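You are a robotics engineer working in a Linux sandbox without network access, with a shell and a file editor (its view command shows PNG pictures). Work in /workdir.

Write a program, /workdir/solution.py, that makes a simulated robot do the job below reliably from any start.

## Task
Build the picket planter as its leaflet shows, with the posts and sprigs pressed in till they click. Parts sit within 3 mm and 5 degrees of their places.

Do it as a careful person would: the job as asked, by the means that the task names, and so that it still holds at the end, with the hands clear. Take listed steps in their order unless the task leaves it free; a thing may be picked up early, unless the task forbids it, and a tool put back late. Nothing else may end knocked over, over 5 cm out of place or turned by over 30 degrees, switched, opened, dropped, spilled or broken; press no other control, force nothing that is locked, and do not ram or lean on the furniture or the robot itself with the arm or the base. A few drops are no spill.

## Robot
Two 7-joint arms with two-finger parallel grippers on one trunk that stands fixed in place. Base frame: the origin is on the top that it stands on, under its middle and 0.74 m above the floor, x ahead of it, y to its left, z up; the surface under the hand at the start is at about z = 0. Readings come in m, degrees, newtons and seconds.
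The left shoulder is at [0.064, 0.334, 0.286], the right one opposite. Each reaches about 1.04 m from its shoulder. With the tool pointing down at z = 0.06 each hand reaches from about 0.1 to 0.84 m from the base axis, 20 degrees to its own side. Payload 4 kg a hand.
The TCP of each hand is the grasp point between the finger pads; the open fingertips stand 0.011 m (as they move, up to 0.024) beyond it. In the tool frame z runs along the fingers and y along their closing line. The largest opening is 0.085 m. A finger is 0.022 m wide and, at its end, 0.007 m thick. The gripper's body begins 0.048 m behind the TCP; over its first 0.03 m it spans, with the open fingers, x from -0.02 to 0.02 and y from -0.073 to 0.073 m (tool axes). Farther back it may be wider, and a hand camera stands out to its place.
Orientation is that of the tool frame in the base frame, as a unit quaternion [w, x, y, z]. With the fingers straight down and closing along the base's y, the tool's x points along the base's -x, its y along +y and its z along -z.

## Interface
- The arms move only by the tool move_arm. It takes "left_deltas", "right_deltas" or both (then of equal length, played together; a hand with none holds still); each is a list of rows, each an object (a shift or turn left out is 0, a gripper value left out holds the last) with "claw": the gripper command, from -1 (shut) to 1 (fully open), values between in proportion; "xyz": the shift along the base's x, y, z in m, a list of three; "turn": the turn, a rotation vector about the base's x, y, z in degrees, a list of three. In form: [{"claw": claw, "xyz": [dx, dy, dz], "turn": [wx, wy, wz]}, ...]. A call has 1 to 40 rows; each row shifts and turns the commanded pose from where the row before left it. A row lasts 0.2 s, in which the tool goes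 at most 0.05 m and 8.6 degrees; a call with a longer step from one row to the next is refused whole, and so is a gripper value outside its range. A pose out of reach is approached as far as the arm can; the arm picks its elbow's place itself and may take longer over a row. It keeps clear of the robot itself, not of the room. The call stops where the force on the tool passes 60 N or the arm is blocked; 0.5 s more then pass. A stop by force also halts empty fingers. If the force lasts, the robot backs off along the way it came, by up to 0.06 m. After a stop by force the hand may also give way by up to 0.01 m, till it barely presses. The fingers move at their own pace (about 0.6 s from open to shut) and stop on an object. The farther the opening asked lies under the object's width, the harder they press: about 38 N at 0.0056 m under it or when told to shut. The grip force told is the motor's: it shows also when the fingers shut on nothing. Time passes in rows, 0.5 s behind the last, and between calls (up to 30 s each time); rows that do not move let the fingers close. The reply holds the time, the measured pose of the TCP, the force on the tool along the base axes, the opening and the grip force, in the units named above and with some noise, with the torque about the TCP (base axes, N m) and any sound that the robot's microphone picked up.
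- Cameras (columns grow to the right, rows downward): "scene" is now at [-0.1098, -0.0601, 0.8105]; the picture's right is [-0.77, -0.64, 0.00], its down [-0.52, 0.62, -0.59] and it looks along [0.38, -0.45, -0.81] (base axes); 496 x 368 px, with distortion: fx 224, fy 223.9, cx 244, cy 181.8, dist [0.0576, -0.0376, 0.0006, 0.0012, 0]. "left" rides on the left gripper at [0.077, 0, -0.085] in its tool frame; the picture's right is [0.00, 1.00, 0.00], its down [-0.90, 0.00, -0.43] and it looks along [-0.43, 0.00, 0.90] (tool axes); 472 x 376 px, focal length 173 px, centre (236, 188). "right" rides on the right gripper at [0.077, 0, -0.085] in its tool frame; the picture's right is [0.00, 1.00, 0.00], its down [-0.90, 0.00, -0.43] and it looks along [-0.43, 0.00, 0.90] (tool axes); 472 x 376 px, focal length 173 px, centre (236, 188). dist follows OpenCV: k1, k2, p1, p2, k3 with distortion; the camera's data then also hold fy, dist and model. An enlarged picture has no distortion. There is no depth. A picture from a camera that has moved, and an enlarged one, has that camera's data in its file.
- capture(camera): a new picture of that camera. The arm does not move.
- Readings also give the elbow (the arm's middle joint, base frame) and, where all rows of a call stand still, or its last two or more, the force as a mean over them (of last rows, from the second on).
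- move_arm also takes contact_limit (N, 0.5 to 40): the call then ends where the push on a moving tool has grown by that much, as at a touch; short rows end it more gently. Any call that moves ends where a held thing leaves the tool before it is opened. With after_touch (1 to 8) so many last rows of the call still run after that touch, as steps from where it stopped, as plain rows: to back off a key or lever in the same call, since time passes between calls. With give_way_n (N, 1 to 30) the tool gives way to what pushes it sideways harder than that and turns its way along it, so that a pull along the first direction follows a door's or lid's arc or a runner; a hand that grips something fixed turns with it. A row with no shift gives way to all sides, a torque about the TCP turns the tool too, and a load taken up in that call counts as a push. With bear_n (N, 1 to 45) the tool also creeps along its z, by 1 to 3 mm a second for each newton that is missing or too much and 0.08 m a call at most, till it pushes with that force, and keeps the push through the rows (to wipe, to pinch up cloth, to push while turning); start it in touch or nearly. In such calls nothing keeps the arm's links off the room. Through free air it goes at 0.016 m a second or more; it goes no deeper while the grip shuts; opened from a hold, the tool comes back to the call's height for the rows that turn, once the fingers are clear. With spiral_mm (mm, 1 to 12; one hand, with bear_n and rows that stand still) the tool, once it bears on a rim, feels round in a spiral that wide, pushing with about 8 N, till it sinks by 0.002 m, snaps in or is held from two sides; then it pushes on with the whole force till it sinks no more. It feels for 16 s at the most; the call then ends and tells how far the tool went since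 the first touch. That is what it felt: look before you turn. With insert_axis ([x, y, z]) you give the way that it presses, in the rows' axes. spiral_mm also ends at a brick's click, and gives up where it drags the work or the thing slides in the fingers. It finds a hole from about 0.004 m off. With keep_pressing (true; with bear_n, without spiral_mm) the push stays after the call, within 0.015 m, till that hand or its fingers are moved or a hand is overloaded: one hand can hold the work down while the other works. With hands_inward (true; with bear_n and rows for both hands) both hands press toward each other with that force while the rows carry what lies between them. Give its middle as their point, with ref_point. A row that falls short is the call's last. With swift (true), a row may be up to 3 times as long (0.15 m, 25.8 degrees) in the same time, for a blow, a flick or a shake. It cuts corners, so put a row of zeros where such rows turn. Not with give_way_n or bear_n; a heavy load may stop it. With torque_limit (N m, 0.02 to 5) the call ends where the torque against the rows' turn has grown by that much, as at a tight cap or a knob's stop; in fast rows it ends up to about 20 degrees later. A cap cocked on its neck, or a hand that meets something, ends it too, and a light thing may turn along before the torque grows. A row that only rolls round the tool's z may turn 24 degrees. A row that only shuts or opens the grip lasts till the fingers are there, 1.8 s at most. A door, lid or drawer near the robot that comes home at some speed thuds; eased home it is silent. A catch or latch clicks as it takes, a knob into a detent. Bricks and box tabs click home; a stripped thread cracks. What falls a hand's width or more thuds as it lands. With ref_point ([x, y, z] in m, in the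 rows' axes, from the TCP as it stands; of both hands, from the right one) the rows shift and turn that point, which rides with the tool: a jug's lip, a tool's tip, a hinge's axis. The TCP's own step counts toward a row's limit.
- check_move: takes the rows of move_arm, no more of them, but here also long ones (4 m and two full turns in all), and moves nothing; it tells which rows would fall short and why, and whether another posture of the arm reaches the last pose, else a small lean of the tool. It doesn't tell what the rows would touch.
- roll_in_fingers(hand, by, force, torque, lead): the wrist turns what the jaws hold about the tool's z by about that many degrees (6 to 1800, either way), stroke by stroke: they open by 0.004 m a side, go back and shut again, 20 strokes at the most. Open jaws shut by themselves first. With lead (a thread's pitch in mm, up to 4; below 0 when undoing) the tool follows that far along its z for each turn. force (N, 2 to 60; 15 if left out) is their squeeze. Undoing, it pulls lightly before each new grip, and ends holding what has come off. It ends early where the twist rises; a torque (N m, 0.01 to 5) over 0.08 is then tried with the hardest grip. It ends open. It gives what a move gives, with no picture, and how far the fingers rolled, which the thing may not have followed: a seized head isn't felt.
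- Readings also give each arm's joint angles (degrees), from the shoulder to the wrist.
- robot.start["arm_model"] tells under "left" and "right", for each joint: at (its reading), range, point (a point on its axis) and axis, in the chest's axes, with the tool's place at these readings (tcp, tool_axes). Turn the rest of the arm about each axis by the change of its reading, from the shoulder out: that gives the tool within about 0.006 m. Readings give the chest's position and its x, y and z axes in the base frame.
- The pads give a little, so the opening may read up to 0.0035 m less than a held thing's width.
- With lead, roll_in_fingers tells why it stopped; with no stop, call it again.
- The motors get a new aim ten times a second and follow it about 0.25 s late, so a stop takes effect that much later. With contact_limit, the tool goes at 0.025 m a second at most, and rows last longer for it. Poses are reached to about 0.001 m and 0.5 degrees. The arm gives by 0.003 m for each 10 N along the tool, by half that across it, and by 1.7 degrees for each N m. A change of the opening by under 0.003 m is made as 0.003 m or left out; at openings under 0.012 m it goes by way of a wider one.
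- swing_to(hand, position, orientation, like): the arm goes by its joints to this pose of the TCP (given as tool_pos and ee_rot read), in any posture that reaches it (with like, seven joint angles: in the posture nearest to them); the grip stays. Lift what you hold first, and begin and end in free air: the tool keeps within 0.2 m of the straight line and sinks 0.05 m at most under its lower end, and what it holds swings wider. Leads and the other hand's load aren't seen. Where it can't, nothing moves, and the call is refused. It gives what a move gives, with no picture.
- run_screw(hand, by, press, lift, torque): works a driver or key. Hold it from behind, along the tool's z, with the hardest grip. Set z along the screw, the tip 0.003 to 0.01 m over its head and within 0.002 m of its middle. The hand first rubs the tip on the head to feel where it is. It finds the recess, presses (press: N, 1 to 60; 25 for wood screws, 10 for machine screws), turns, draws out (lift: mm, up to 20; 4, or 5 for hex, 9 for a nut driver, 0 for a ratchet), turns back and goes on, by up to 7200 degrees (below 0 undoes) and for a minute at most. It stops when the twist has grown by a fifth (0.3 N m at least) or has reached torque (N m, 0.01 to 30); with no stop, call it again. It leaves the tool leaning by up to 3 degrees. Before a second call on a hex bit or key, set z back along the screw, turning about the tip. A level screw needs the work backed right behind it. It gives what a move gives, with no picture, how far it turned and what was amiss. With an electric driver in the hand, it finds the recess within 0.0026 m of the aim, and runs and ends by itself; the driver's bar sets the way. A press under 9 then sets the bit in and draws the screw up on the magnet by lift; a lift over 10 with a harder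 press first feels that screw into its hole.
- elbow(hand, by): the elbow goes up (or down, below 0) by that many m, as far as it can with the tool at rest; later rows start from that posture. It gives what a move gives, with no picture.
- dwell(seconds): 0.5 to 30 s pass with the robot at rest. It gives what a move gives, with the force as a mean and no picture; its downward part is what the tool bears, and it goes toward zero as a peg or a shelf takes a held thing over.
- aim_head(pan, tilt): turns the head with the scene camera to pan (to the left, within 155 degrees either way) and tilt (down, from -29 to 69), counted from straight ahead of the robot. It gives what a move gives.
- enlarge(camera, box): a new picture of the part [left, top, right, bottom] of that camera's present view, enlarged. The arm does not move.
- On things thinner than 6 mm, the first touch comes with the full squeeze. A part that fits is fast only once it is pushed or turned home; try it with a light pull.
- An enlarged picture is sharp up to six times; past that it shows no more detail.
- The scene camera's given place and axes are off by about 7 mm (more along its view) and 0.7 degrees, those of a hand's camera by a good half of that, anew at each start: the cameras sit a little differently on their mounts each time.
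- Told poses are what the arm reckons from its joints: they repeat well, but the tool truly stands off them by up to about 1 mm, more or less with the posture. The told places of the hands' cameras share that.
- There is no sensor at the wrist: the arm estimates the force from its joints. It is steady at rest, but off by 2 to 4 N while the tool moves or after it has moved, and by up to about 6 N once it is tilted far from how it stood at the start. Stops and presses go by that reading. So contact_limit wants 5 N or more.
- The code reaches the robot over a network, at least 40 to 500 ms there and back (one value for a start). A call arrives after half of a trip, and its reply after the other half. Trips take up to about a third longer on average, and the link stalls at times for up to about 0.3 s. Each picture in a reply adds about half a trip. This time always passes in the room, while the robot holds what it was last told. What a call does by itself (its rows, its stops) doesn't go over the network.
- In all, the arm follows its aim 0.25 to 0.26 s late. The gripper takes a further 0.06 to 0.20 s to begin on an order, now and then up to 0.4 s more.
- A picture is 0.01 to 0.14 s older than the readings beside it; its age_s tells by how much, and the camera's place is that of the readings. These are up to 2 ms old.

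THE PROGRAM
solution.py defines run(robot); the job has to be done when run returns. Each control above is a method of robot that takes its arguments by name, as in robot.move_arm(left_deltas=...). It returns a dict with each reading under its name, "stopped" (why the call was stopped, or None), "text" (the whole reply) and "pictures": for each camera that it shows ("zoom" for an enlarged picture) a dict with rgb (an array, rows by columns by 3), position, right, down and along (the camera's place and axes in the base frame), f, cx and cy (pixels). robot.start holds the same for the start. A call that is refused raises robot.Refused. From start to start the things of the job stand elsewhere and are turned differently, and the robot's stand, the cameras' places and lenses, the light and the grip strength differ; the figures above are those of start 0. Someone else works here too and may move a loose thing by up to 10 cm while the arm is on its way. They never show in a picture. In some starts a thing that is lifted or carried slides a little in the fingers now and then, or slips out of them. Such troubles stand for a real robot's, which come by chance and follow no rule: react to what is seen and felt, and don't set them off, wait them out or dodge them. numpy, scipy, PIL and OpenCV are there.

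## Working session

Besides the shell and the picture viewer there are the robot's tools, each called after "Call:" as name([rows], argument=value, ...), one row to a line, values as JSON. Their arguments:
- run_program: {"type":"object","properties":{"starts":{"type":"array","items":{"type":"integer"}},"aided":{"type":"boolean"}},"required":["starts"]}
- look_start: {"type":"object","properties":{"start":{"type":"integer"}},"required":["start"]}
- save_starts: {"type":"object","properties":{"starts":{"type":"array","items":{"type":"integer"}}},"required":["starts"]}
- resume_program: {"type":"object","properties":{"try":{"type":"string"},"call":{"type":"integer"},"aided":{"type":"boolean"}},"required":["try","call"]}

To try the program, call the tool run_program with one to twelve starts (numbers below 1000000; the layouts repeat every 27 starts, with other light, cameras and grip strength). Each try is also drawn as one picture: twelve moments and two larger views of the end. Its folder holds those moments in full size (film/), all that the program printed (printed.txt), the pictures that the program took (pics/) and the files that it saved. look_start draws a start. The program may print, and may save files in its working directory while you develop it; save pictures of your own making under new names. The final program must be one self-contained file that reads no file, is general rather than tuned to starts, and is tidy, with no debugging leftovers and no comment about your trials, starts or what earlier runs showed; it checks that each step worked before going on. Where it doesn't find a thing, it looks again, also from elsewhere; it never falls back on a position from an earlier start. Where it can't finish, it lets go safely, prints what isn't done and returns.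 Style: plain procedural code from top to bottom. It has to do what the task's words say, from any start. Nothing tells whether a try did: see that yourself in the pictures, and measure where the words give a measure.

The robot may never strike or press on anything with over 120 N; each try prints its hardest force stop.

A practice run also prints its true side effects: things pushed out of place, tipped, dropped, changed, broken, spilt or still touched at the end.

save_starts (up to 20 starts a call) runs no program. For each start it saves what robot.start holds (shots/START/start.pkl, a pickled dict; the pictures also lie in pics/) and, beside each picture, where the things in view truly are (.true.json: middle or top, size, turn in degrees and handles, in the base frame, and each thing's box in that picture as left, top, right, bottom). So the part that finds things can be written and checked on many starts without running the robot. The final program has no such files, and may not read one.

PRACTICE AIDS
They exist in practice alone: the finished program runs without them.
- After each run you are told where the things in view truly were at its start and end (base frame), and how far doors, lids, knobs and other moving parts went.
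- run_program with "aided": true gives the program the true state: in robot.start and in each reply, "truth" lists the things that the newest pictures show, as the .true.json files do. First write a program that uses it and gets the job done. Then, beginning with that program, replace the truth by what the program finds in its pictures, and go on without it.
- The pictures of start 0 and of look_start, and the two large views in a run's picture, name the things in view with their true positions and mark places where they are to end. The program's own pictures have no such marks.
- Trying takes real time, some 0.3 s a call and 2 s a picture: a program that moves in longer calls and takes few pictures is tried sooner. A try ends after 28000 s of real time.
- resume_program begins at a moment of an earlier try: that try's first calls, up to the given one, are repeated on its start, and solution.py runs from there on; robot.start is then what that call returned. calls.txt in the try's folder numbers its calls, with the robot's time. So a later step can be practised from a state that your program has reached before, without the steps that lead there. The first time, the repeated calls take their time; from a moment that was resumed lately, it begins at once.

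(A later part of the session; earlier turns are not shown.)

```bash
cd /workdir && cat parts/46_shapes.py parts/54_survey.py; cat exp/dev.py; cat ovl.py fake.py
```

```text
# ---------------------------------------------------------------- the kit
# Each part's frame has its origin at the foot and z along its length; the base's x runs through two ring holes.

PLATE_TOP, FOAM_TOP, CORNER, RING = 0.0185, 0.052, 0.072, 0.054
HOLES = [np.zeros(3)] + [RING * turn(Z, a) @ X for a in range(0, 360, 60)]
POST_PEG, SPRIG_PEG = 0.014, 0.021
SPRIG_LEAVES = {"tall": 0.107, "blossom": 0.079, "short": 0.069}
HEAD = 0.076
SPRIG_GIVE = 0.0014


def square(half, z, x=0.0, y=0.0):
    return np.array([(x + a * half, y + b * half, z) for a, b in ((-1, -1), (1, -1), (1, 1), (-1, 1))])


def outline(corners):
    return np.vstack([line_points(a, b) for a, b in zip(corners, np.roll(corners, 1, 0))])


def base_shape():
    marks = [circle_points(hole + FOAM_TOP * Z, 0.00465) for hole in HOLES]
    marks += [outline(square(0.005, PLATE_TOP, x, y)) for x, y, _ in square(CORNER, 0)]
    foam = np.vstack([square(0.0619, 0.0202), square(0.0619, FOAM_TOP - 0.0007), square(0.0612, FOAM_TOP)])
    return faceted_shape([corners_of((-0.084, -0.084, 0.0012), (0.084, 0.084, PLATE_TOP)), foam], marks)


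def post_shape():
    rib = np.vstack([corners_of((0.0031, 0.0031, POST_PEG), (0.009, 0.009, 0.0932)), square(0.00177, 0.0972, 0.00723, 0.00723)])
    core = np.vstack([square(0.00455, POST_PEG), square(0.00455, 0.0971), [[0, 0, 0.1042]]])
    peg = np.vstack([square(0.0035, 0), square(0.005, 0.0015), square(0.005, POST_PEG)])
    return faceted_shape([core, peg] + [rib @ turn(Z, a) for a in range(0, 360, 90)])


def panel_shape():
    pieces = [corners_of((-length, -thickness, low), (length, thickness, high))
              for low, high in ((0.003, 0.0204), (0.051, 0.0685)) for length, thickness in ((0.062, 0.004), (0.0665, 0.0023))]
    for x in (-0.04, 0, 0.04):
        pieces.append(np.vstack([corners_of((x - 0.0125, -0.0023, 0), (x + 0.0125, 0.0023, 0.0865)),
                                 [[x, -0.0023, 0.098], [x, 0.0023, 0.098]]]))
    return faceted_shape(pieces)


def drum(rows, sides=10):
    return np.vstack([circle_points(z * Z, radius, sides)[:, :3] for radius, z in rows])


def profile_through(corners):
    return [line_points((*a, 0), (*b, 0), 0.0006)[:, :2] for a, b in zip(corners, corners[1:]) if a[1] != b[1]]


def dome(radius, height, middle, lowest):
    angles = np.radians(np.arange(lowest, 90, 3))
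    return np.column_stack([radius * np.cos(angles), middle + height * np.sin(angles)])


def bell_rim(height):
    angles = np.radians(np.arange(0, 360, 3))
    radii = 0.01456 + 0.00275 * np.cos(5 * angles)
    points = np.column_stack([radii * np.cos(angles), radii * np.sin(angles), np.full(len(angles), height)])
    return np.hstack([points, unit(np.roll(points, -1, 0) - np.roll(points, 1, 0))])


def sprig_shape(kind):
    leaves, head = SPRIG_LEAVES[kind], SPRIG_LEAVES[kind] + HEAD
    stem = [(0.0011, 0), (0.0026, 0.003), (0.0026, SPRIG_PEG), (0.0068, SPRIG_PEG), (0.0068, 0.0255), (0.0032, 0.0305), (0.0028, leaves)]
    edges = [circle_points(z * Z, radius, 36) for radius, z in (stem[0], stem[3])]
    solid = [stem[:3], stem[3:6], stem[5:], [(0.003, leaves), (0.017, leaves + 0.022), (0.021, leaves + 0.055)]]
    if kind == "blossom":
        cup = [(0.0046, head - 0.0125), (0.0082, head - 0.009), (0.0104, head - 0.004)]
        crown = [np.vstack(profile_through(cup)), dome(0.0089, 0.0061, head + 0.0031, -9)]
        edges.append(bell_rim(head + 0.0102))
        solid += [cup + [(0.0105, head + 0.002)], [(0.013, head + 0.001), (0.013, head + 0.002)]]
    else:
        crown = [dome(0.0158, 0.014, head, -78)]
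        solid.append(crown[0][::4])
    return {"pieces": [planes_of(drum(np.multiply(rows, [0.92, 1]))) for rows in solid], "edges": np.vstack(edges),
            "turned": profile_through(stem) + crown}


def along_z(heights, radius=0.0):
    """Points on the z axis at these heights, or four around it at each."""
    return np.array([turn(Z, a) @ [radius, 0, z] for z in heights for a in range(0, 360 if radius else 1, 90)])


def sprig_model(kind):
    leaves, head = SPRIG_LEAVES[kind], SPRIG_LEAVES[kind] + HEAD
    samples = [samples_of(STEM, 1.2, along_z(np.linspace(0.004, leaves - 0.005, 12))),
               samples_of(STEM, 0.3, along_z([0.024], 0.0035)), samples_of(NO_STEM, 0.15, along_z([-0.007, -0.012])),
               samples_of(LEAF, 0.6, along_z(leaves + np.array([0.01, 0.02, 0.03]))),
               samples_of(LEAF, 0.6, along_z(leaves + np.array([0.028, 0.043]), 0.011)),
               samples_of(WHITE if kind == "blossom" else FRUIT, 1.2, np.vstack([along_z([head + 0.002], 0.009), along_z([head + 0.008])]))]
    balls = [ball_row(0.004 * Z, leaves * Z, 0.0045, 11), ball_row(0.024 * Z, 0.024 * Z, 0.007, 1)] \
        + [ball_row((leaves + z) * Z, (leaves + z) * Z, r, 1) for z, r in ((0.014, 0.012), (0.031, 0.02), (0.047, 0.024), (HEAD, 0.016))]
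    balls = np.vstack(balls)
    solids = [rod(0.002 * Z, leaves * Z, 0.003)] + [box(pose(b[:3]), (0, 0, 0), b[3]) for b in balls[-5:]]
    return {"shape": sprig_shape(kind), "samples": np.vstack(samples), "balls": balls, "solids": solids,
            "turns": range(0, 360, 15), "middle": (leaves + 0.035) * Z, "top": head + (0.01 if kind == "blossom" else 0.014)}


def post_model():
    return {"shape": post_shape(), "samples": samples_of(WHITE, 1, along_z(np.linspace(0.03, 0.095, 5), 0.004)),
            "balls": np.vstack([ball_row(0.024 * Z, 0.092 * Z, 0.0115, 7), ball_row(0.005 * Z, 0.01 * Z, 0.005, 2)]),
            "solids": [slab((-0.009, -0.009, POST_PEG), (0.009, 0.009, 0.1)), rod(0.005 * Z, 0.1 * Z, 0.004)],
            "turns": range(0, 360, 90), "middle": 0.055 * Z, "top": 0.1042,
            "lying": np.vstack([samples_of(WHITE, 1, along_z(np.linspace(0.006, 0.094, 12))),
                                samples_of(NO_WHITE, 0.7, [(x, 0, z) for x in (-0.018, 0.018) for z in (0.02, 0.05, 0.08)]
                                           + [(0, 0, -0.008), (0, 0, 0.11), (-0.011, 0, 0.004), (0.011, 0, 0.004)])])}


def panel_model():
    spots = [(x, 0, z) for x in (-0.04, 0, 0.04) for z in (0.035, 0.06, 0.08, 0.092)] + [(x, 0, 0.06) for x in (-0.06, -0.02, 0.02, 0.06)]
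    balls = [ball_row((-0.06, 0, z), (0.06, 0, z), 0.007, 7) for z in (0.007, 0.033, 0.061)] + [ball_row((-0.042, 0, 0.088), (0.042, 0, 0.088), 0.009, 5)]
    return {"shape": panel_shape(), "samples": samples_of(WHITE, 1, spots), "balls": np.vstack(balls),
            "solids": [slab((-0.0665, -0.004, 0), (0.0665, 0.004, 0.0685)), slab((-0.0525, -0.0023, 0), (0.0525, 0.0023, 0.095))],
            "turns": (0, 180), "middle": 0.05 * Z, "top": 0.098,
            "lying": np.vstack([samples_of(WHITE, 1, spots + [(x, 0, 0.012) for x in np.linspace(-0.06, 0.06, 7)]),
                                samples_of(NO_WHITE, 0.7, [(x, 0, z) for x in (-0.061, -0.02, 0.02, 0.061) for z in (0.036, 0.078, 0.092)]
                                           + [(x, 0, -0.007) for x in (-0.04, 0, 0.04)])])}


def base_model():
    foam = np.vstack([square(half, FOAM_TOP) @ turn(Z, a) for half, a in ((0.018, 0), (0.056, 0), (0.022, 45))])
    rim = np.vstack([outline(square(0.079, PLATE_TOP))[::26, :3]])
    return {"shape": base_shape(), "samples": np.vstack([samples_of(FOAM, 1, foam), samples_of(WHITE, 1, rim)]),
            "solids": [slab((-0.084, -0.084, 0), (0.084, 0.084, PLATE_TOP)), slab((-0.062, -0.062, 0), (0.062, 0.062, FOAM_TOP))]}


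def rack_model():
    board = [(x, y, 0.004) for x in (-0.078, -0.025, 0.025, 0.075, 0.12) for y in (-0.076, 0.076)]
    return {"shape": faceted_shape([corners_of((-0.125, -0.082, 0), (0.125, 0.082, 0.004)), corners_of((-0.125, -0.082, 0), (-0.085, 0.082, 0.02))]),
            "samples": samples_of(WOOD, 3, board + [(x, 0, 0.004) for x in (-0.025, 0.025, 0.075)]),
            "solids": [slab((-0.125, -0.082, 0), (0.125, 0.082, 0.004)), slab((-0.125, -0.082, 0), (-0.085, 0.082, 0.02))]
            + [slab((x - 0.014, -0.06, 0), (x + 0.014, 0.06, 0.018)) for x in (-0.05, 0, 0.05, 0.1)]}


def holder_model():
    holes = np.array([(0.035 * k, 0.035 - 0.07 * (k % 2), 0.028) for k in range(-3, 4)])
    low, high = (-0.125, -0.06, 0), (0.125, 0.06, 0.028)
    return {"shape": faceted_shape([corners_of(low, high)], [circle_points(hole, 0.0042) for hole in holes]), "solids": [slab(low, high)],
            "samples": np.vstack([samples_of(HOLLOW, 1, holes), samples_of(WOOD, 0.4, holes * [1, -1, 1])])}


def leaflet_model():
    face = [(z * 0.36, y, z) for z in (0.004, 0.012) for y in np.linspace(-0.2, 0.2, 9)]
    sides = [(z * 0.36, y, z) for z in (0.01, 0.03, 0.05) for y in (-0.205, 0.205)]
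    table = [(x, y, 0) for x in (-0.004, -0.015) for y in np.linspace(-0.2, 0.2, 9)] + [(0.01, y, 0) for y in (-0.23, -0.216, 0.216, 0.23)]
    return {"samples": np.vstack([samples_of(WHITE, 1, face + sides), samples_of(WOOD, 1, table)]),
            "solids": [box(turned(Y, 19) @ pose((0.05, 0, 0.155)), (0.052, 0.215, 0.16)), slab((0.1, -0.215, 0), (0.3, 0.215, 0.29))]}


SLOTS = [("post", pose((-0.105, y, 0.006))) for y in (-0.063, -0.021, 0.021, 0.063)] \
    + [("panel", pose((x, 0, 0.004), turn(Z, 90))) for x in (-0.05, 0, 0.05, 0.1)]
PLACES = [("post", pose(corner)) for corner in square(CORNER, PLATE_TOP - POST_PEG)] \
    + [("panel", turned(Z, a) @ pose((0, CORNER, PLATE_TOP))) for a in range(0, 360, 90)] \
    + [(kind, pose(HOLES[k] + (FOAM_TOP - SPRIG_PEG) * Z)) for kind, holes in (("tall", [0]), ("blossom", [1, 4]), ("short", [2, 3, 5, 6])) for k in holes]
MODELS = {"base": base_model(), "rack": rack_model(), "holder": holder_model(), "leaflet": leaflet_model(),
          "post": post_model(), "panel": panel_model(), **{kind: sprig_model(kind) for kind in SPRIG_LEAVES}}


# ---------------------------------------------------------------- taking stock

OVERVIEW = [(0.45, 0.54), (0.47, 0.18), (0.28, 0.12), (0.08, 0.14), (0.1, 0.5), (0.28, 0.4)]


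def new_job(robot):
    start = robot.start
    job = {"robot": robot, "readings": {key: value for key, value in start.items() if key.startswith(HANDS)},
           "arms": {hand: read_arm(start["arm_model"][hand], np.array(start["chest position"])) for hand in HANDS},
           "mount_error": {camera: np.eye(4) for camera in (*HANDS, "scene")}, "held": dict.fromkeys(HANDS), "rng": np.random.default_rng(0),
           "edge": None, "far": 0.685, "base": None, "rack": None, "holder": None, "leaflet": None, "loose": [], "built": [], "failed": [], "troubles": 0, "clicked": False}
    job["aim"] = {hand: tool_pose(job, hand) for hand in HANDS}
    return job


def rough_edge(job):
    """The table's right edge as the head's camera sees it, with some margin."""
    edge = table_edge(make_view(job, "scene", job["robot"].start["pictures"]["scene"]))
    for pan in (-60, -35, -85):
        if edge is None:
            command(job, "aim_head", pan=pan, tilt=50)
            edge = table_edge(make_view(job, "scene", command(job, "capture", camera="scene")["pictures"]["scene"]))
    if edge is None:
        raise Trouble("the table was not found")
    return edge + 0.02


def overview(job, slant=0):
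    """Pictures from above, by the right hand's camera, that together cover the work area."""
    park(job, "left")
    views = []
    for x, y in OVERVIEW:
        centre = (x, job["edge"] + y - 0.02, 0.02)
        swing(job, "right", [joints for _, joints in outlooks(job, "right", patch(centre, 0.17), 0.42, slant=slant)[:5]])
        view = [close_up(job, "right", patch(centre, 0.23))]
        hand = holding_hand(job)
        views += without(view, job["held"][hand]["kind"], held_frame(job, hand)) if hand else view
    return views


def base_views(job):
    views = []
    for hand in ("right", "left"):
        park(job, OTHER[hand])
        for _ in range(3):
            own = [view for view in views if view["camera"] == hand]
            views.append(look_at(job, hand, patch(carry(job["base"], 0.04 * Z), 0.105), 0.33, unlike=own, slant=15))
    return views


def find_kit(job, views):
    """Finds the base, the rack and what stands round them; tells whether all were found."""
    job["base"] = find_base(job, views)
    if job["base"] is None or not calibrate(job, base_views(job)):
        return False
    for view in views:
        view["frame"] = view["told"] @ job["mount_error"][view["camera"]]
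    job["edge"], job["far"] = find_table(job, views)
    leaflet, holder, rack = find_leaflet(job, views), find_holder(job, views), find_rack(job, views, SLOTS)
    if leaflet is None or holder is None or rack is None:
        return False
    job.update(leaflet=leaflet, holder=holder, rack=rack, border=rack[1, 3] + 0.105)
    job["loose"] = [{"kind": kind, "frame": rack @ slot, "slot": slot} for kind, slot in SLOTS]
    return True


def first_survey(job):
    job["edge"] = rough_edge(job)
    for slant in (0, 0, 20, 30):
        views = overview(job, slant)
        if find_kit(job, views):
            find_loose_parts(job, views)
            return
    raise Trouble("the kit was not found")


def missing_kinds(job):
    """The kinds of the parts that are neither built in, nor held, nor at a known place."""
    kinds = [kind for place, (kind, _) in enumerate(PLACES) if place not in job["built"]]
    for part in job["loose"] + [held for held in job["held"].values() if held]:
        kinds.remove(part["kind"])
    return kinds


def find_again(job, views, name, parts):
    """The frame of a thing with these parts in it, where it was or else near there; None if it isn't seen."""
    shape, before = joined_shape(name, parts), job[name]
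    near = sorted(views, key=lambda view: -lookup(view, patch(before[:3, 3], 0.14))[2].sum())[:4]
    samples = np.vstack([MODELS[name]["samples"]] + [placed_samples(frame, MODELS[kind]["samples"]) * [1, 1, 1, 1, 0.4] for kind, frame in parts])
    steps = table_grid(np.arange(-0.13, 0.131, 0.01), np.arange(-0.13, 0.131, 0.01)).reshape(-1, 3)
    guess, _ = best_fit(views, before @ flat_frames(steps, range(-42, 43, 6)), samples[::2], (8, 8, 0, 0, 0, 5), 3)
    stayed, moved = (fit_shape(shape, start, near, (9, 9, 1, 0, 0, 5)) for start in (before, guess))
    frame, share = moved if moved[1] > stayed[1] + 0.05 else stayed
    return levelled(frame) if share > 0.25 else None


def filled_slots(job, views):
    """The parts that stand in the rack."""
    parts = []
    for kind, slot in SLOTS:
        frame = job["rack"] @ slot
        if colour_scores(views, frame, MODELS[kind]["samples"]) > 0.6:
            parts.append({"kind": kind, "frame": frame, "slot": slot})
    return parts


def unsettled_parts(job, views):
    """The posts or panels that stand in the planter without being known to be home."""
    parts, hiders = [], placed_pieces(job["base"], planter_shape(job)["pieces"])
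    for kind, frame in (PLACES[place] for place in open_places(job)):
        if kind not in SPRIG_LEAVES and colour_scores(views, job["base"] @ frame, MODELS[kind]["samples"]) > 0.85:
            frame, share = fit_shape(MODELS[kind]["shape"], job["base"] @ frame, views, (2, 2, 12, 2, 4, 2), hiders=hiders, tries=500)
            parts += [{"kind": kind, "frame": frame}] * int(share > 0.4)
    return parts


def find_loose_parts(job, views):
    for name, parts in (("holder", []), ("rack", [(part["kind"], part["slot"]) for part in job["loose"] if "slot" in part])):
        frame = find_again(job, views, name, parts)
        job[name] = job[name] if frame is None else frame
    job["loose"] = []
    for part in filled_slots(job, views) + unsettled_parts(job, views):
        job["loose"] += [part] * (part["kind"] in missing_kinds(job))
    for part in built_parts(job) + job["loose"]:
        views = without(views, part["kind"], part["frame"])
    for kind, frame in find_sprigs(job, views, [kind for kind in missing_kinds(job) if kind in SPRIG_LEAVES]):
        job["loose"].append({"kind": kind, "frame": frame})
        views = without(views, kind, frame)
    for kind in [kind for kind in missing_kinds(job)[::-1] if kind not in SPRIG_LEAVES]:
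        frame = lying_white_part(job, views, kind, obstacles(job))
        if frame is not None:
            job["loose"].append({"kind": kind, "frame": frame})
            views = without(views, kind, frame)


def take_stock(job, views):
    """Finds everything anew; tells whether nothing is missing."""
    base = find_again(job, views, "base", [PLACES[place] for place in job["built"]])
    job["base"] = job["base"] if base is None else base
    find_loose_parts(job, views)
    return base is not None and not missing_kinds(job)


def survey_again(job):
    """Looks over the table again, and once more from other sides if something is still missing."""
    views = overview(job)
    if not take_stock(job, views):
        take_stock(job, views + overview(job, 30))


# ======== development harness
import pickle, time, os, sys, traceback
np.set_printoptions(precision=4, suppress=True, linewidth=200)
class Spy:
    def __init__(s, robot, calls=0):
        s.r = robot; s.calls = calls; s.start = robot.start; s.Refused = robot.Refused; s.truth = robot.start.get('truth', []); s.spent = {}; s.t = 0
    def __getattr__(s, k):
        f = getattr(s.r, k)
        def g(**a):
            s.calls += 1; t = time.time()
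            if k == 'swing_to':
                rd = JOB['job']['readings']; entry = dict(n=s.calls, hand=a['hand'], start=np.array(rd[a['hand'] + '_joint angles']), like=np.array(a['like']), other=np.array(rd[OTHER[a['hand']] + '_joint angles']), end=None); SWINGS.append(entry)
            try: r = f(**a)
            except s.Refused as e:
                print('   #%d %s REFUSED %s' % (s.calls, k, e), *([entry['start'].round(0), entry['like'].round(0)] if k == 'swing_to' else [])); raise
            finally: s.spent[k] = s.spent.get(k, 0) + time.time() - t
            if k == 'swing_to':
                entry.update(end=np.array(r[a['hand'] + '_joint angles']), stopped=r.get('stopped'), dt=r['time'] - s.t, text=r['text'][:300])
                if np.abs(entry['end'] - entry['like']).max() > 12: print('   #%d OFF' % s.calls, a['hand'], entry['start'].round(0), entry['like'].round(0), entry['end'].round(0))
            s.last = r; s.t = r.get('time', s.t)
            if r.get('pictures') and 'truth' in r: s.truth = r['truth']
            snd = r.get('heard')
            if r.get('stopped') or snd: print('   #%d %s t=%.0f stopped=%s %s' % (s.calls, k, s.t, (r.get('stopped') or '-').replace('the force on the tool changed by as much as was asked', 'touch').split('; the commanded')[0], snd or ''))
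            return r
        return g
def snapshot(job, tag=''):
    name = 'job_%d.pkl' % job['robot'].calls
    pickle.dump({k: v for k, v in job.items() if k != 'robot'}, open(name, 'wb'))
def restore(robot, path):
    job = pickle.load(open(path, 'rb')); job.setdefault('troubles', 0); job['robot'] = Spy(robot, int(path.split('_')[-1][:-4])); JOB['job'] = job
    for h in job['held'].values():
        if h: h.setdefault('troubles', 0)
        if h: h['grasp'] = min(GRASPS[h['kind']], key=lambda g: np.abs(g['tool'] - h['grasp']['tool']).sum() + abs(g['open'] - h['grasp']['open']))
    return job
def state(job, h):
    r = job['readings']; return '%s %s op %.4f gf %.0f F %s M %s' % (h, r[h+'_tool_pos'], r[h+'_opening'], r[h+'_grasp_force'], r[h+'_contact_force'], r[h+'_moment'])
def keep(view, name):
    pickle.dump(dict({k: v for k, v in view.items() if k not in ('colours', 'slopes', 'edge_distance')}, truth=JOB['job']['robot'].truth), open(name + '.pkl', 'wb'))
def fr(F):
    if F is None: return 'None'
    return '%s %s' % ((F[:3, 3] * 1000).round(1), Rotation.from_matrix(F[:3, :3]).as_euler('ZYX', degrees=True).round(1))
JOB = {}; SWINGS = []
CENTRE = {'tall': .0985, 'short': .0795, 'blossom': .0825, 'post': .0525, 'panel': .049, 'base': 0.026}
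def truth_of(kind, F):
    c = carry(F, [0, 0, CENTRE[kind]])
    T = [t for t in JOB['job']['robot'].truth if kind in t['name']]
    if not T: return ''
    t = min(T, key=lambda t: np.linalg.norm(c - t['centre']))
    return 'err %s tilt %s/%.0f' % ((1000 * (c - t['centre'])).round(1), t['tilt'], angle_between(F[:3, 2], Z))
def lean_of(g): return int(round(np.degrees(np.arctan2(-g['tool'][0,2],-g['tool'][2,2]))))
def opt(o): return '%s%s%d/%d' % (o['hand'][0].upper(), o['grasp']['zone'][0], lean_of(o['grasp']), 1000 * o['grasp']['open'])
def trace():
    g = globals(); T0 = time.time()
    def now(): r = JOB['job']['robot']; return '#%d t=%.0f real=%.0f' % (r.calls, r.t, time.time() - T0)
    def wrap(name, after=None, before=None):
        f = g[name]
        def w(*a, **k):
            if before: before(*a, **k)
            t = time.time(); r = f(*a, **k); JOB.setdefault('spent', {}); JOB['spent'][name] = JOB['spent'].get(name, 0) + time.time() - t
            if after: after(r, *a, **k)
            return r
        g[name] = w
    nj = g['new_job']
    def new(robot):
        JOB['job'] = nj(Spy(robot)); return JOB['job']
    g['new_job'] = new
    wrap('close_up', lambda v, job, *a, **k: keep(v, 'v%d' % job['robot'].calls))
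    wrap('refit', lambda r, job, part, views, *a, **k: print('  refit #%d' % JOB['job']['robot'].calls, part['kind'], fr(part['frame']), '%.2f' % r, truth_of(part['kind'], part['frame'])))
    wrap('fit_shape', lambda r, *a, **k: JOB.update(share=r[1]))
    wrap('fit_part', lambda r, *a, **k: JOB.update(share=r[1]))
    wrap('fit_share', lambda r, *a, **k: print('  one view %.2f' % r))
    mg = g['measure_grip']; wrap('creep', lambda r, job, hand, T: print('   creep', ((tool_pose(job, hand) - T)[:3, 3] * 1000).round(1), rotation_between(T[:3, :3], tool_pose(job, hand)[:3, :3]).round(2)))
    def measure(job, hand, views, *a):
        g0 = job['held'][hand]['grip']; r = mg(job, hand, views, *a); h = job['held'][hand]
        print('  grip #%d' % job['robot'].calls, fr(following(h['kind'], np.eye(4), inverse(g0) @ h['grip'])), '%s share %.2f op %.4f' % (r, JOB['shares'].pop() if JOB.get('shares') else 0, opening(job, hand)), truth_of(h['kind'], held_frame(job, hand)))
        return r
    g['measure_grip'] = measure
    def sighted(ok, job, hand, place, *a):
        r = home_pose(job, hand, place); print('  aim', fr(job['base']), 'to go', ((r - tool_pose(job, hand))[:3, 3] * 1000).round(1), rotation_between(tool_pose(job, hand)[:3, :3], r[:3, :3]).round(1))
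    wrap('sight_part', sighted)
    wrap('fit_held', lambda r, job, h, v, slack: JOB.update(shares=[max([r[1]] + (JOB.get('shares', []) if slack > 1 else []))]))
    wrap('next_step', before=lambda job: snapshot(job))
    wrap('pick_up', before=lambda job, o: print('PICK', now(), o['part']['kind'], opt(o), 'cost %.1f give %.3f' % (o['cost'], o['give']), fr(o['frame'])))
    wrap('pass_over', before=lambda job, h, gr: print('PASS', now(), opt({'hand': OTHER[h], 'grasp': gr})))
    wrap('set_in', before=lambda job, h, p: print('SET', now(), p, opt(dict(job['held'][h], hand=h))))
    wrap('feel_for_hole', lambda r, job, h: print('  spiral', job['robot'].last['text'].split('since the first touch')[-1][:30]))
    wrap('is_seated', lambda r, job, p, *a: print('  seated', r, '%.2f' % JOB['share'], truth_of(PLACES[p][0], job['base'] @ PLACES[p][1])))
    ls = g['least_squares']
    def lsq(*a, **k):
        r = ls(*a, **k); print('  calib', len(r.fun), 'max res %.1f' % np.abs(r.fun).max()); return r
    g['least_squares'] = lsq
    wrap('lay_down', before=lambda job, h: print('LAY', now(), h))
    wrap('press_from_above', before=lambda job, p: print('PRESS', now(), p))
    wrap('recover', before=lambda job: (snapshot(job), print('RECOVER', now(), state(job, 'left'), state(job, 'right'))))
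    def stock(r, job, *a):
        print('STOCK', now(), 'base', fr(job['base']), 'rack', fr(job['rack']), 'holder', fr(job['holder']), 'edge %.3f' % job['edge'], 'missing', missing_kinds(job))
        for p in job['loose']:
            if 'slot' not in p: print('     ', p['kind'], fr(p['frame']))
    wrap('take_stock', stock); wrap('first_survey', stock)
    for name in ('find_way', 'outlooks', 'choose_pick', 'plan_pass', 'place_options', 'make_view', 'rate_postures', 'find_edges', 'climb'): wrap(name)
def summary():
    pickle.dump(SWINGS, open('swings.pkl', 'wb'))
    job = JOB['job']; r = job['robot']
    print('TIMES robot', {k: round(v) for k, v in r.spent.items()}, 'own', {k: round(v) for k, v in JOB['spent'].items()})
    if r.truth:
        try:
            look_at(job, 'right', patch(carry(job['base'], 0.08 * Z), 0.13), 0.36, slant=20); park(job, 'right')
            print('TRUE base', truth_of('base', job['base']), [truth_of(p['kind'], p['frame']) for p in built_parts(job)])
        except Trouble as e: print(e)
    print('END built', len(job['built']), 'calls', r.calls, 't %.0f' % r.t)
_run = run
def run(robot):
    trace()
    try: _run(robot)
    finally: snapshot(JOB['job']); summary()
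def fresh(robot, path):
    job = restore(robot, path); job['robot'].calls = 0
    job['readings'] = {k: v for k, v in robot.start.items() if k.startswith(HANDS)}; job['aim'] = {h: tool_pose(job, h) for h in HANDS}
    return job
def which(robot):
    import glob
    for p in glob.glob('/workdir/shots/*/start.pkl'):
        s = pickle.load(open(p, 'rb'))
        if np.allclose(s['pictures']['scene']['along'], robot.start['pictures']['scene']['along'], atol=0.004) and np.allclose(s['right_tool_pos'], robot.start['right_tool_pos'], atol=0.002): return int(p.split('/')[-2])
from lib import *
import pickle
from sheet import sheet
np.set_printoptions(precision=3,suppress=True,linewidth=200)
def L(p): return pickle.load(open(p,'rb'))
def draw(v,items=(),scale=1):
    im=(255*(v['rgb'][:,:,::-1]/255.)**0.8).astype('u1').copy()
    im=cv2.resize(im,None,fx=scale,fy=scale,interpolation=cv2.INTER_CUBIC)
    for shape,F,col in items:
        e=visible_edges(shape,F,v,spacing=3)
        for p in project(v,carry(F,e[:,:3])): cv2.circle(im,tuple(int(x) for x in (p+.5)*scale),0 if scale<1.5 else 1,col,-1)
    return im
def tool_of(job,v): return v['told']@inverse(CAMERA_MOUNT)
from lib import *
import lib,pickle
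class Fake:
    class Refused(Exception): pass
    def __init__(s,job,refuse=(),n=0,say=True): s.job=job; s.n=n; s.refuse=refuse; s.say=say
    def out(s,hand,q):
        T=forward(s.job['arms'][hand],q[None])[0][0]; x,y,z,w=Rotation.from_matrix(T[:3,:3]).as_quat()
        return {hand+'_tool_pos':T[:3,3],hand+'_ee_rot':[w,x,y,z],hand+'_joint angles':q,'stopped':None}
    def swing_to(s,hand,position,orientation,like):
        s.n+=1; job=s.job; q=np.array(like); arm=job['arms'][hand]; line=np.linspace(joint_angles(job,hand),q,20)
        if s.say: print(s.n,hand,q.round(0),'elbow',forward(arm,q[None])[1][0,3].round(3),'min gap %.3f'%arm_gaps(arm,line,carried_balls(job,hand),obstacles(job)+other_arm(job,hand)).min(), 'REFUSED'*(s.n in s.refuse))
        if s.n in s.refuse: raise s.Refused()
        return s.out(hand,q)
    def enlarge(s,**k): raise SystemExit
def load(path,**k):
    job=pickle.load(open(path,'rb')); job.setdefault('troubles',0); job['robot']=Fake(job,n=int(path.split('_')[-1][:-4]),**k)
    for h in job['held'].values():
        if h: h.setdefault('troubles', 0)
        if h: h['grasp'] = min(GRASPS[h['kind']], key=lambda g: np.abs(g['tool'] - h['grasp']['tool']).sum() + abs(g['open'] - h['grasp']['open']))
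    return job
```

```bash
cd /workdir && cat parts/52_find.py
```

```text
def work_grid(job, step, height):
    return table_grid(np.arange(-0.1, 0.66, step), np.arange(job["edge"] - 0.02, job["edge"] + 0.82, step), height)


def best_frames(views, frames, samples, count):
    scores = np.concatenate([colour_scores(views, chunk, samples) for chunk in np.array_split(frames, len(frames) // 2000 + 1)])
    return frames[np.argsort(-scores)[:count]]


def flat_frames(places, yaws):
    return np.array([pose(place, rot) for rot in spin_matrices(Z, np.radians(yaws)) for place in places])


def find_base(job, views):
    """The base's frame, or None."""
    grid, base = work_grid(job, 0.005, FOAM_TOP), MODELS["base"]
    foam = ndimage.uniform_filter(colour_votes(views, grid, FOAM), 21)
    fits = []
    for place in peaks(grid, foam, 0.4, 0.1, 2):
        frame = best_frames(views, flat_frames([place * [1, 1, 0]], range(0, 90, 5)), base["samples"], 1)[0]
        frame, _ = climb(lambda frames: colour_scores(views, frames, base["samples"]), frame, (20, 20, 0, 0, 0, 12))
        near = sorted(views, key=lambda view: -colour_scores([view], frame, base["samples"]))[:3]
        fits += [fit_shape(base["shape"], frame @ turned(Z, a), near, (8, 8, 3, 0, 0, 4)) for a in (0, 90)]
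    frame, share = max(fits, key=lambda fit: fit[1], default=(None, 0))
    return levelled(frame) if share > 0.25 else None


def levelled(frame, height=0.0):
    return pose([*frame[:2, 3], height], turn(Z, heading(frame[:3, 0])))


def pose_error(frame, other):
    """Shift (m) and turn (rad) from one frame to another, in the first one's axes."""
    between = inverse(frame) @ other
    return np.concatenate([between[:3, 3], Rotation.from_matrix(between[:3, :3]).as_rotvec()])


def calibrate(job, views):
    """Works out from views of the base how the hands' cameras truly sit, and where the base is; tells whether the views agree."""
    sightings = []
    for view in views:
        frame, _ = fit_shape(MODELS["base"]["shape"], job["base"], [view], (14, 14, 14, 1, 1, 3))
        frame, share = fit_shape(MODELS["base"]["shape"], frame, [view], (3, 3, 3, 1.5, 1.5, 1), tries=100)
        if share > 0.5:
            sightings.append((view, inverse(view["frame"]) @ frame))

    def unpack(values):
        mounts = {hand: nudged(np.eye(4), values[3 + 6 * k:9 + 6 * k]) for k, hand in enumerate(HANDS)}
        return nudged(job["base"], np.array([values[0], values[1], 0, 0, 0, values[2]])), mounts

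    def misses(values):
        base, mounts = unpack(values)
        errors = [pose_error(base, view["told"] @ mounts[view["camera"]] @ seen) / in_steps((0.5, 0.5, 0.5, 0.2, 0.2, 0.15))
                  for view, seen in sightings]
        return np.concatenate(errors + [values[3:] / np.tile(in_steps((3, 3, 3, 0.4, 0.4, 0.4)), 2)])

    solution = least_squares(misses, np.zeros(15), x_scale=1e-3)
    if np.abs(solution.fun).max() > 6 or any(sum(view["camera"] == hand for view, _ in sightings) < 2 for hand in HANDS):
        return False
    job["base"], mounts = unpack(solution.x)
    job["mount_error"].update(mounts)
    return True


def find_table(job, views):
    """The table's right and far edges; a wall stands just beyond each."""
    xs, ys = np.arange(0.0, 0.9, 0.002), np.arange(job["edge"] - 0.1, job["edge"] + 0.35, 0.002)
    wood = ndimage.binary_opening(colour_votes(views, table_grid(xs, ys), WOOD) > 0.7, np.ones((5, 5)))
    return ys[wood.sum(0) > 25].min(), xs[wood.sum(1) > 25].max()


def best_fit(views, frames, samples, spread, starts=4):
    """The best of these frames by colour, refined, and its score."""
    return max((climb(lambda tried: colour_scores(views, tried, samples), frame, spread) for frame in best_frames(views, frames, samples, starts)),
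               key=lambda fit: fit[1])


def find_leaflet(job, views):
    places = table_grid(np.arange(0.45, job["far"], 0.01), job["edge"] + np.arange(0.2, 0.7, 0.02)).reshape(-1, 3)
    frame, score = best_fit(views, flat_frames(places, range(-16, 17, 4)), MODELS["leaflet"]["samples"], (8, 20, 0, 0, 0, 3), 2)
    return frame if score > 0.6 else None


def find_holder(job, views):
    grid, holder = work_grid(job, 0.002, 0.028), MODELS["holder"]
    holes = peaks(grid, colour_votes(views, grid, HOLLOW) * ndimage.uniform_filter(colour_votes(views, grid, WOOD), 15) ** 3, 0.25, 0.02, 14)
    if not holes:
        return None
    frames = np.concatenate([flat_frames(holes, range(0, 360, 2)) @ pose(-hole) for hole in holder["samples"][:7, :3]])
    frame, share = max((fit_shape(holder["shape"], frame, views, (4, 4, 0, 0, 0, 2), tries=200) for frame in best_frames(views, frames, holder["samples"], 6)),
                       key=lambda fit: fit[1])
    return frame if share > 0.3 else None


def placed_samples(frame, samples):
    return np.column_stack([carry(frame, samples[:, :3]), samples[:, 3:]])


def find_rack(job, views, slots):
    """The rack's frame, found by the parts in these of its slots, or None."""
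    samples = np.vstack([MODELS["rack"]["samples"]] + [placed_samples(slot, MODELS[kind]["samples"])[::2] * [1, 1, 1, 1, 2] for kind, slot in slots])
    grid = work_grid(job, 0.003, 0.07)
    white = colour_votes(views, grid, WHITE) ** 2
    slender = (white - ndimage.grey_opening(white, 12)) * (np.linalg.norm(grid - job["base"][:3, 3], axis=-1) > 0.14)
    around = table_grid(np.arange(-0.07, 0.071, 0.01), np.arange(-0.07, 0.071, 0.01)).reshape(-1, 3)
    places = peaks(grid, ndimage.uniform_filter(slender, 55), 0, 0.15, 2)
    frames = np.concatenate([flat_frames(around + place * [1, 1, 0], range(0, 360, 6)) for place in places])
    frame, score = best_fit(views, frames, samples, (10, 10, 0, 0, 0, 6), 8)
    return frame if score > 0.65 else None


def sunk(kind, frames):
    """How far a part would reach below the table top in each of these frames."""
    balls = place_balls(frames, MODELS[kind]["balls"])
    return np.maximum(0, (0.7 * balls[..., 3] - balls[..., 2]).max(-1))


def without(views, kind, frame):
    """The views with this part blanked out."""
    balls = place_balls(frame, MODELS[kind]["balls"] * [1, 1, 1, 1.1])
    for view in views:
        colour_masks(view)
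    return [dict(view, free_range=np.where(free_range(view, balls) < 9, 0, view["free_range"])) for view in views]


def lying_score(views, kind, frames, known=()):
    """How well the colours show a sprig in these frames, less for reaching into the table or into known solids."""
    inside = gaps(place_balls(frames, MODELS[kind]["balls"][::3] * [1, 1, 1, 0.3]), known, 0.0).min(-1)
    return colour_scores(views, frames, MODELS[kind]["samples"]) - 25 * sunk(kind, frames) + 25 * inside


def lying_sprig(views, kind, place, known):
    """The best frame by colour for a sprig that lies with its leaves near this place."""
    middle = MODELS[kind]["middle"]
    ways = [turn(Z, a) @ turn(Y, tilt) for tilt in (70, 82, 91, 103) for a in range(0, 360, 7)]
    frames = np.array([pose(place, way) @ pose(shift * Z - middle) for way in ways for shift in (-0.012, 0, 0.012)])
    frame = frames[lying_score(views, kind, frames, known).argmax()]
    for spread in ((12, 12, 10, 10, 10, 0), (4, 4, 4, 3, 3, 0)):
        frame, _ = climb(lambda tried: lying_score(views, kind, tried, known), frame, spread, middle, 120)
    return frame


def standing_score(views, kind, frame):
    """How well the views show a sprig standing there; from above, its stem is hidden."""
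    head = SPRIG_LEAVES[kind] + HEAD
    crown = samples_of(WHITE, 1, along_z([head + 0.008], 0.0125)) if kind == "blossom" else samples_of(FRUIT, 1, along_z([head], 0.009))
    leaves = samples_of(LEAF, 1, along_z(SPRIG_LEAVES[kind] + np.array([0.025, 0.04]), 0.014))
    return min(colour_scores(views, frame, crown), colour_scores(views, frame, leaves) + 0.25)


def leafy_places(job, views, count):
    grid = np.stack([work_grid(job, 0.006, height) for height in np.arange(0.02, 0.085, 0.008)], 2)
    leafy = ndimage.uniform_filter(colour_votes(views, grid, LEAF), (4, 4, 1)) - grid[..., 2]
    places, leafy = grid[leafy > 0.45], leafy[leafy > 0.45]
    outside = gaps(np.column_stack([places, 0 * leafy]), placed_solids(job["leaflet"], MODELS["leaflet"]["solids"])) > 0
    return peaks(places[outside], leafy[outside], 0.45, 0.028, count)


def find_sprigs(job, views, wanted):
    """The sprigs of the wanted kinds that the views show, as (kind, frame)."""
    found, wanted = [], list(wanted)
    holes = [] if job["holder"] is None else carry(job["holder"], MODELS["holder"]["samples"][:7, :3])
    guesses = [(kind, pose(hole - SPRIG_PEG * Z)) for hole in holes for kind in set(wanted)]
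    guesses += [(kind, job["base"] @ frame) for kind, frame in (PLACES[place] for place in open_places(job)) if kind in wanted]
    while guesses and wanted:
        kind, frame = max((guess for guess in guesses if guess[0] in wanted), key=lambda guess: standing_score(views, *guess))
        if standing_score(views, kind, frame) < 0.5:
            break
        found.append((kind, frame))
        wanted.remove(kind)
        views = without(views, kind, frame)
    lying, left_over, known = [], views, obstacles(job)[1:]
    for _ in range(3):
        if len(lying) == len(wanted):
            break
        guesses = [(kind, lying_sprig(left_over, kind, place, known)) for place in leafy_places(job, left_over, 2 * (len(wanted) - len(lying)))
                   for kind in set(wanted)]
        for least in (0.8, 0.7, 0.6, 0.5):
            count = len(lying)
            while True:
                heads = [kind == "blossom" for kind, _ in lying]
                open_guesses = [guess for guess in guesses if heads.count(guess[0] == "blossom") < sum((kind == "blossom") == (guess[0] == "blossom") for kind in wanted)]
                best = max(open_guesses, key=lambda guess: lying_score(left_over, *guess, known), default=None)
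                if best is None or lying_score(left_over, *best, known) < least:
                    break
                lying.append(best)
                left_over = without(left_over, *best)
            if len(lying) > count:
                break
    return found + sort_by_length(views, lying, wanted)


def fit_part(views, kind, frame, spread, basis, tries=500):
    """Like fit_shape; the basis's z runs along the part. A blossom's five lobes are tried all round."""
    if kind != "blossom":
        return fit_shape(MODELS[kind]["shape"], frame, views, (*spread[:5], 0 if kind in SPRIG_LEAVES else spread[5]), basis, tries=tries)
    return max((fit_shape(MODELS[kind]["shape"], frame @ turned(Z, spin), views, (*spread[:5], 13), basis, tries=tries) for spin in (0, -24, 24)),
               key=lambda fit: fit[1])


def fit_share(kind, frame, view):
    """The share of a part's edges that one view shows where this frame has them."""
    return fit_shape(MODELS[kind]["shape"], frame, [view], (1, 1, 1, 0.5, 0.5, 0.5), frame @ pose(MODELS[kind]["middle"]), tries=30)[1]


def fit_sprig(views, kind, frame, spread=(5, 5, 5, 2, 2)):
    return fit_part(views, kind, frame, spread, frame @ pose(MODELS[kind]["middle"]))


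def fit_lying(views, kind, frame, reach):
    """Fits a lying sprig, both from its frame and from where the colours put it. One view doesn't tell its height."""
    stereo = len(views) > 1
    level = pose(frame[:3, 3], axes_along(frame[:3, 2], Z))
    by_colour, _ = climb(lambda tried: lying_score(views, kind, tried), level, (reach * stereo, reach, reach, reach, reach * stereo / 2, 0), MODELS[kind]["middle"])
    fit = max((fit_sprig(views, kind, start, (5, 5, 4, 3, 3)) for start in (frame, following(kind, frame, by_colour) @ frame)), key=lambda fit: fit[1])
    return max(fit, fit_sprig(views, kind, fit[0], (6, 6, 4, 4, 4)), key=lambda fit: fit[1])


def as_other_kind(kind, frame, other):
    return frame @ pose((SPRIG_LEAVES[kind] - SPRIG_LEAVES[other]) * Z)


def sort_by_length(views, sprigs, wanted):
    """Fits the sprigs' outlines, and tells the tall one from the short ones."""
    fits = []
    for kind, frame in sprigs:
        fits.append({})
        for other in ["blossom"] if kind == "blossom" else sorted(set(wanted) - {"blossom"}):
            fitted, share = fit_lying(views, other, as_other_kind(kind, frame, other), 6)
            fits[-1][other] = fitted, share + lying_score(views, other, fitted)
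    leads = [fit["tall"][1] - fit.get("short", (0, 0))[1] if "tall" in fit else -9 for fit in fits]
    all_there = sum("tall" in fit for fit in fits) > wanted.count("short")
    tall = int(np.argmax(leads)) if fits and (max(leads) > 0 or all_there) else None
    kinds = ["tall" if k == tall else "blossom" if "blossom" in fit else "short" for k, fit in enumerate(fits)]
    return [(kind, fit[kind][0]) for kind, fit in zip(kinds, fits)]


def lying_white_part(job, views, kind, known):
    """The frame of a post or panel that lies somewhere apart from the known solids, or None."""
    model = MODELS[kind]

    def score(frames):
        balls = place_balls(frames, model["balls"][::3] * [1, 1, 1, 0.5])
        return colour_scores(views, frames, model["lying"]) + 20 * np.minimum(gaps(balls, known, 0.001).min(-1), 0)

    grid = np.stack([work_grid(job, 0.005, height) for height in (0.007, 0.025, 0.045, 0.065)], 2)
    white = ndimage.uniform_filter(colour_votes(views, grid, WHITE), (3, 3, 1)) - grid[..., 2]
    places, white = grid[white > 0.55], white[white > 0.55]
    apart = gaps(np.column_stack([places, 0 * white]), known) > 0
    ways = [turn(Z, a) @ turn(X, 90 + tilt) @ turn(Z, roll) for a in range(0, 360, 12) for tilt in (-50, -25, 0, 25) for roll in (-30, 0, 30)]
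    guesses = []
    for place in peaks(places[apart], white[apart], 0.55, 0.035, 16):
        frames = np.array([pose(place, way) @ pose(shift * Z - model["middle"]) for way in ways for shift in (-0.025, 0, 0.025)])
        guesses.append(climb(score, frames[score(frames).argmax()], (22, 8, 15, 12, 15, 15), model["middle"], 150))
    fits = []
    for frame, _ in sorted(guesses, key=lambda guess: -guess[1])[:3]:
        frame, _ = climb(score, frame, (8, 8, 8, 8, 8, 15), model["middle"])
        spread = (4, 4, 5, 5, 3, 10 if kind == "panel" else 45)
        frame, share = fit_shape(model["shape"], frame, views, spread, frame @ pose(model["middle"]))
        fits.append((share + score(frame), frame))
    worth, frame = max(fits, key=lambda fit: fit[0], default=(0, None))
    return frame if worth > 1.0 else None
```

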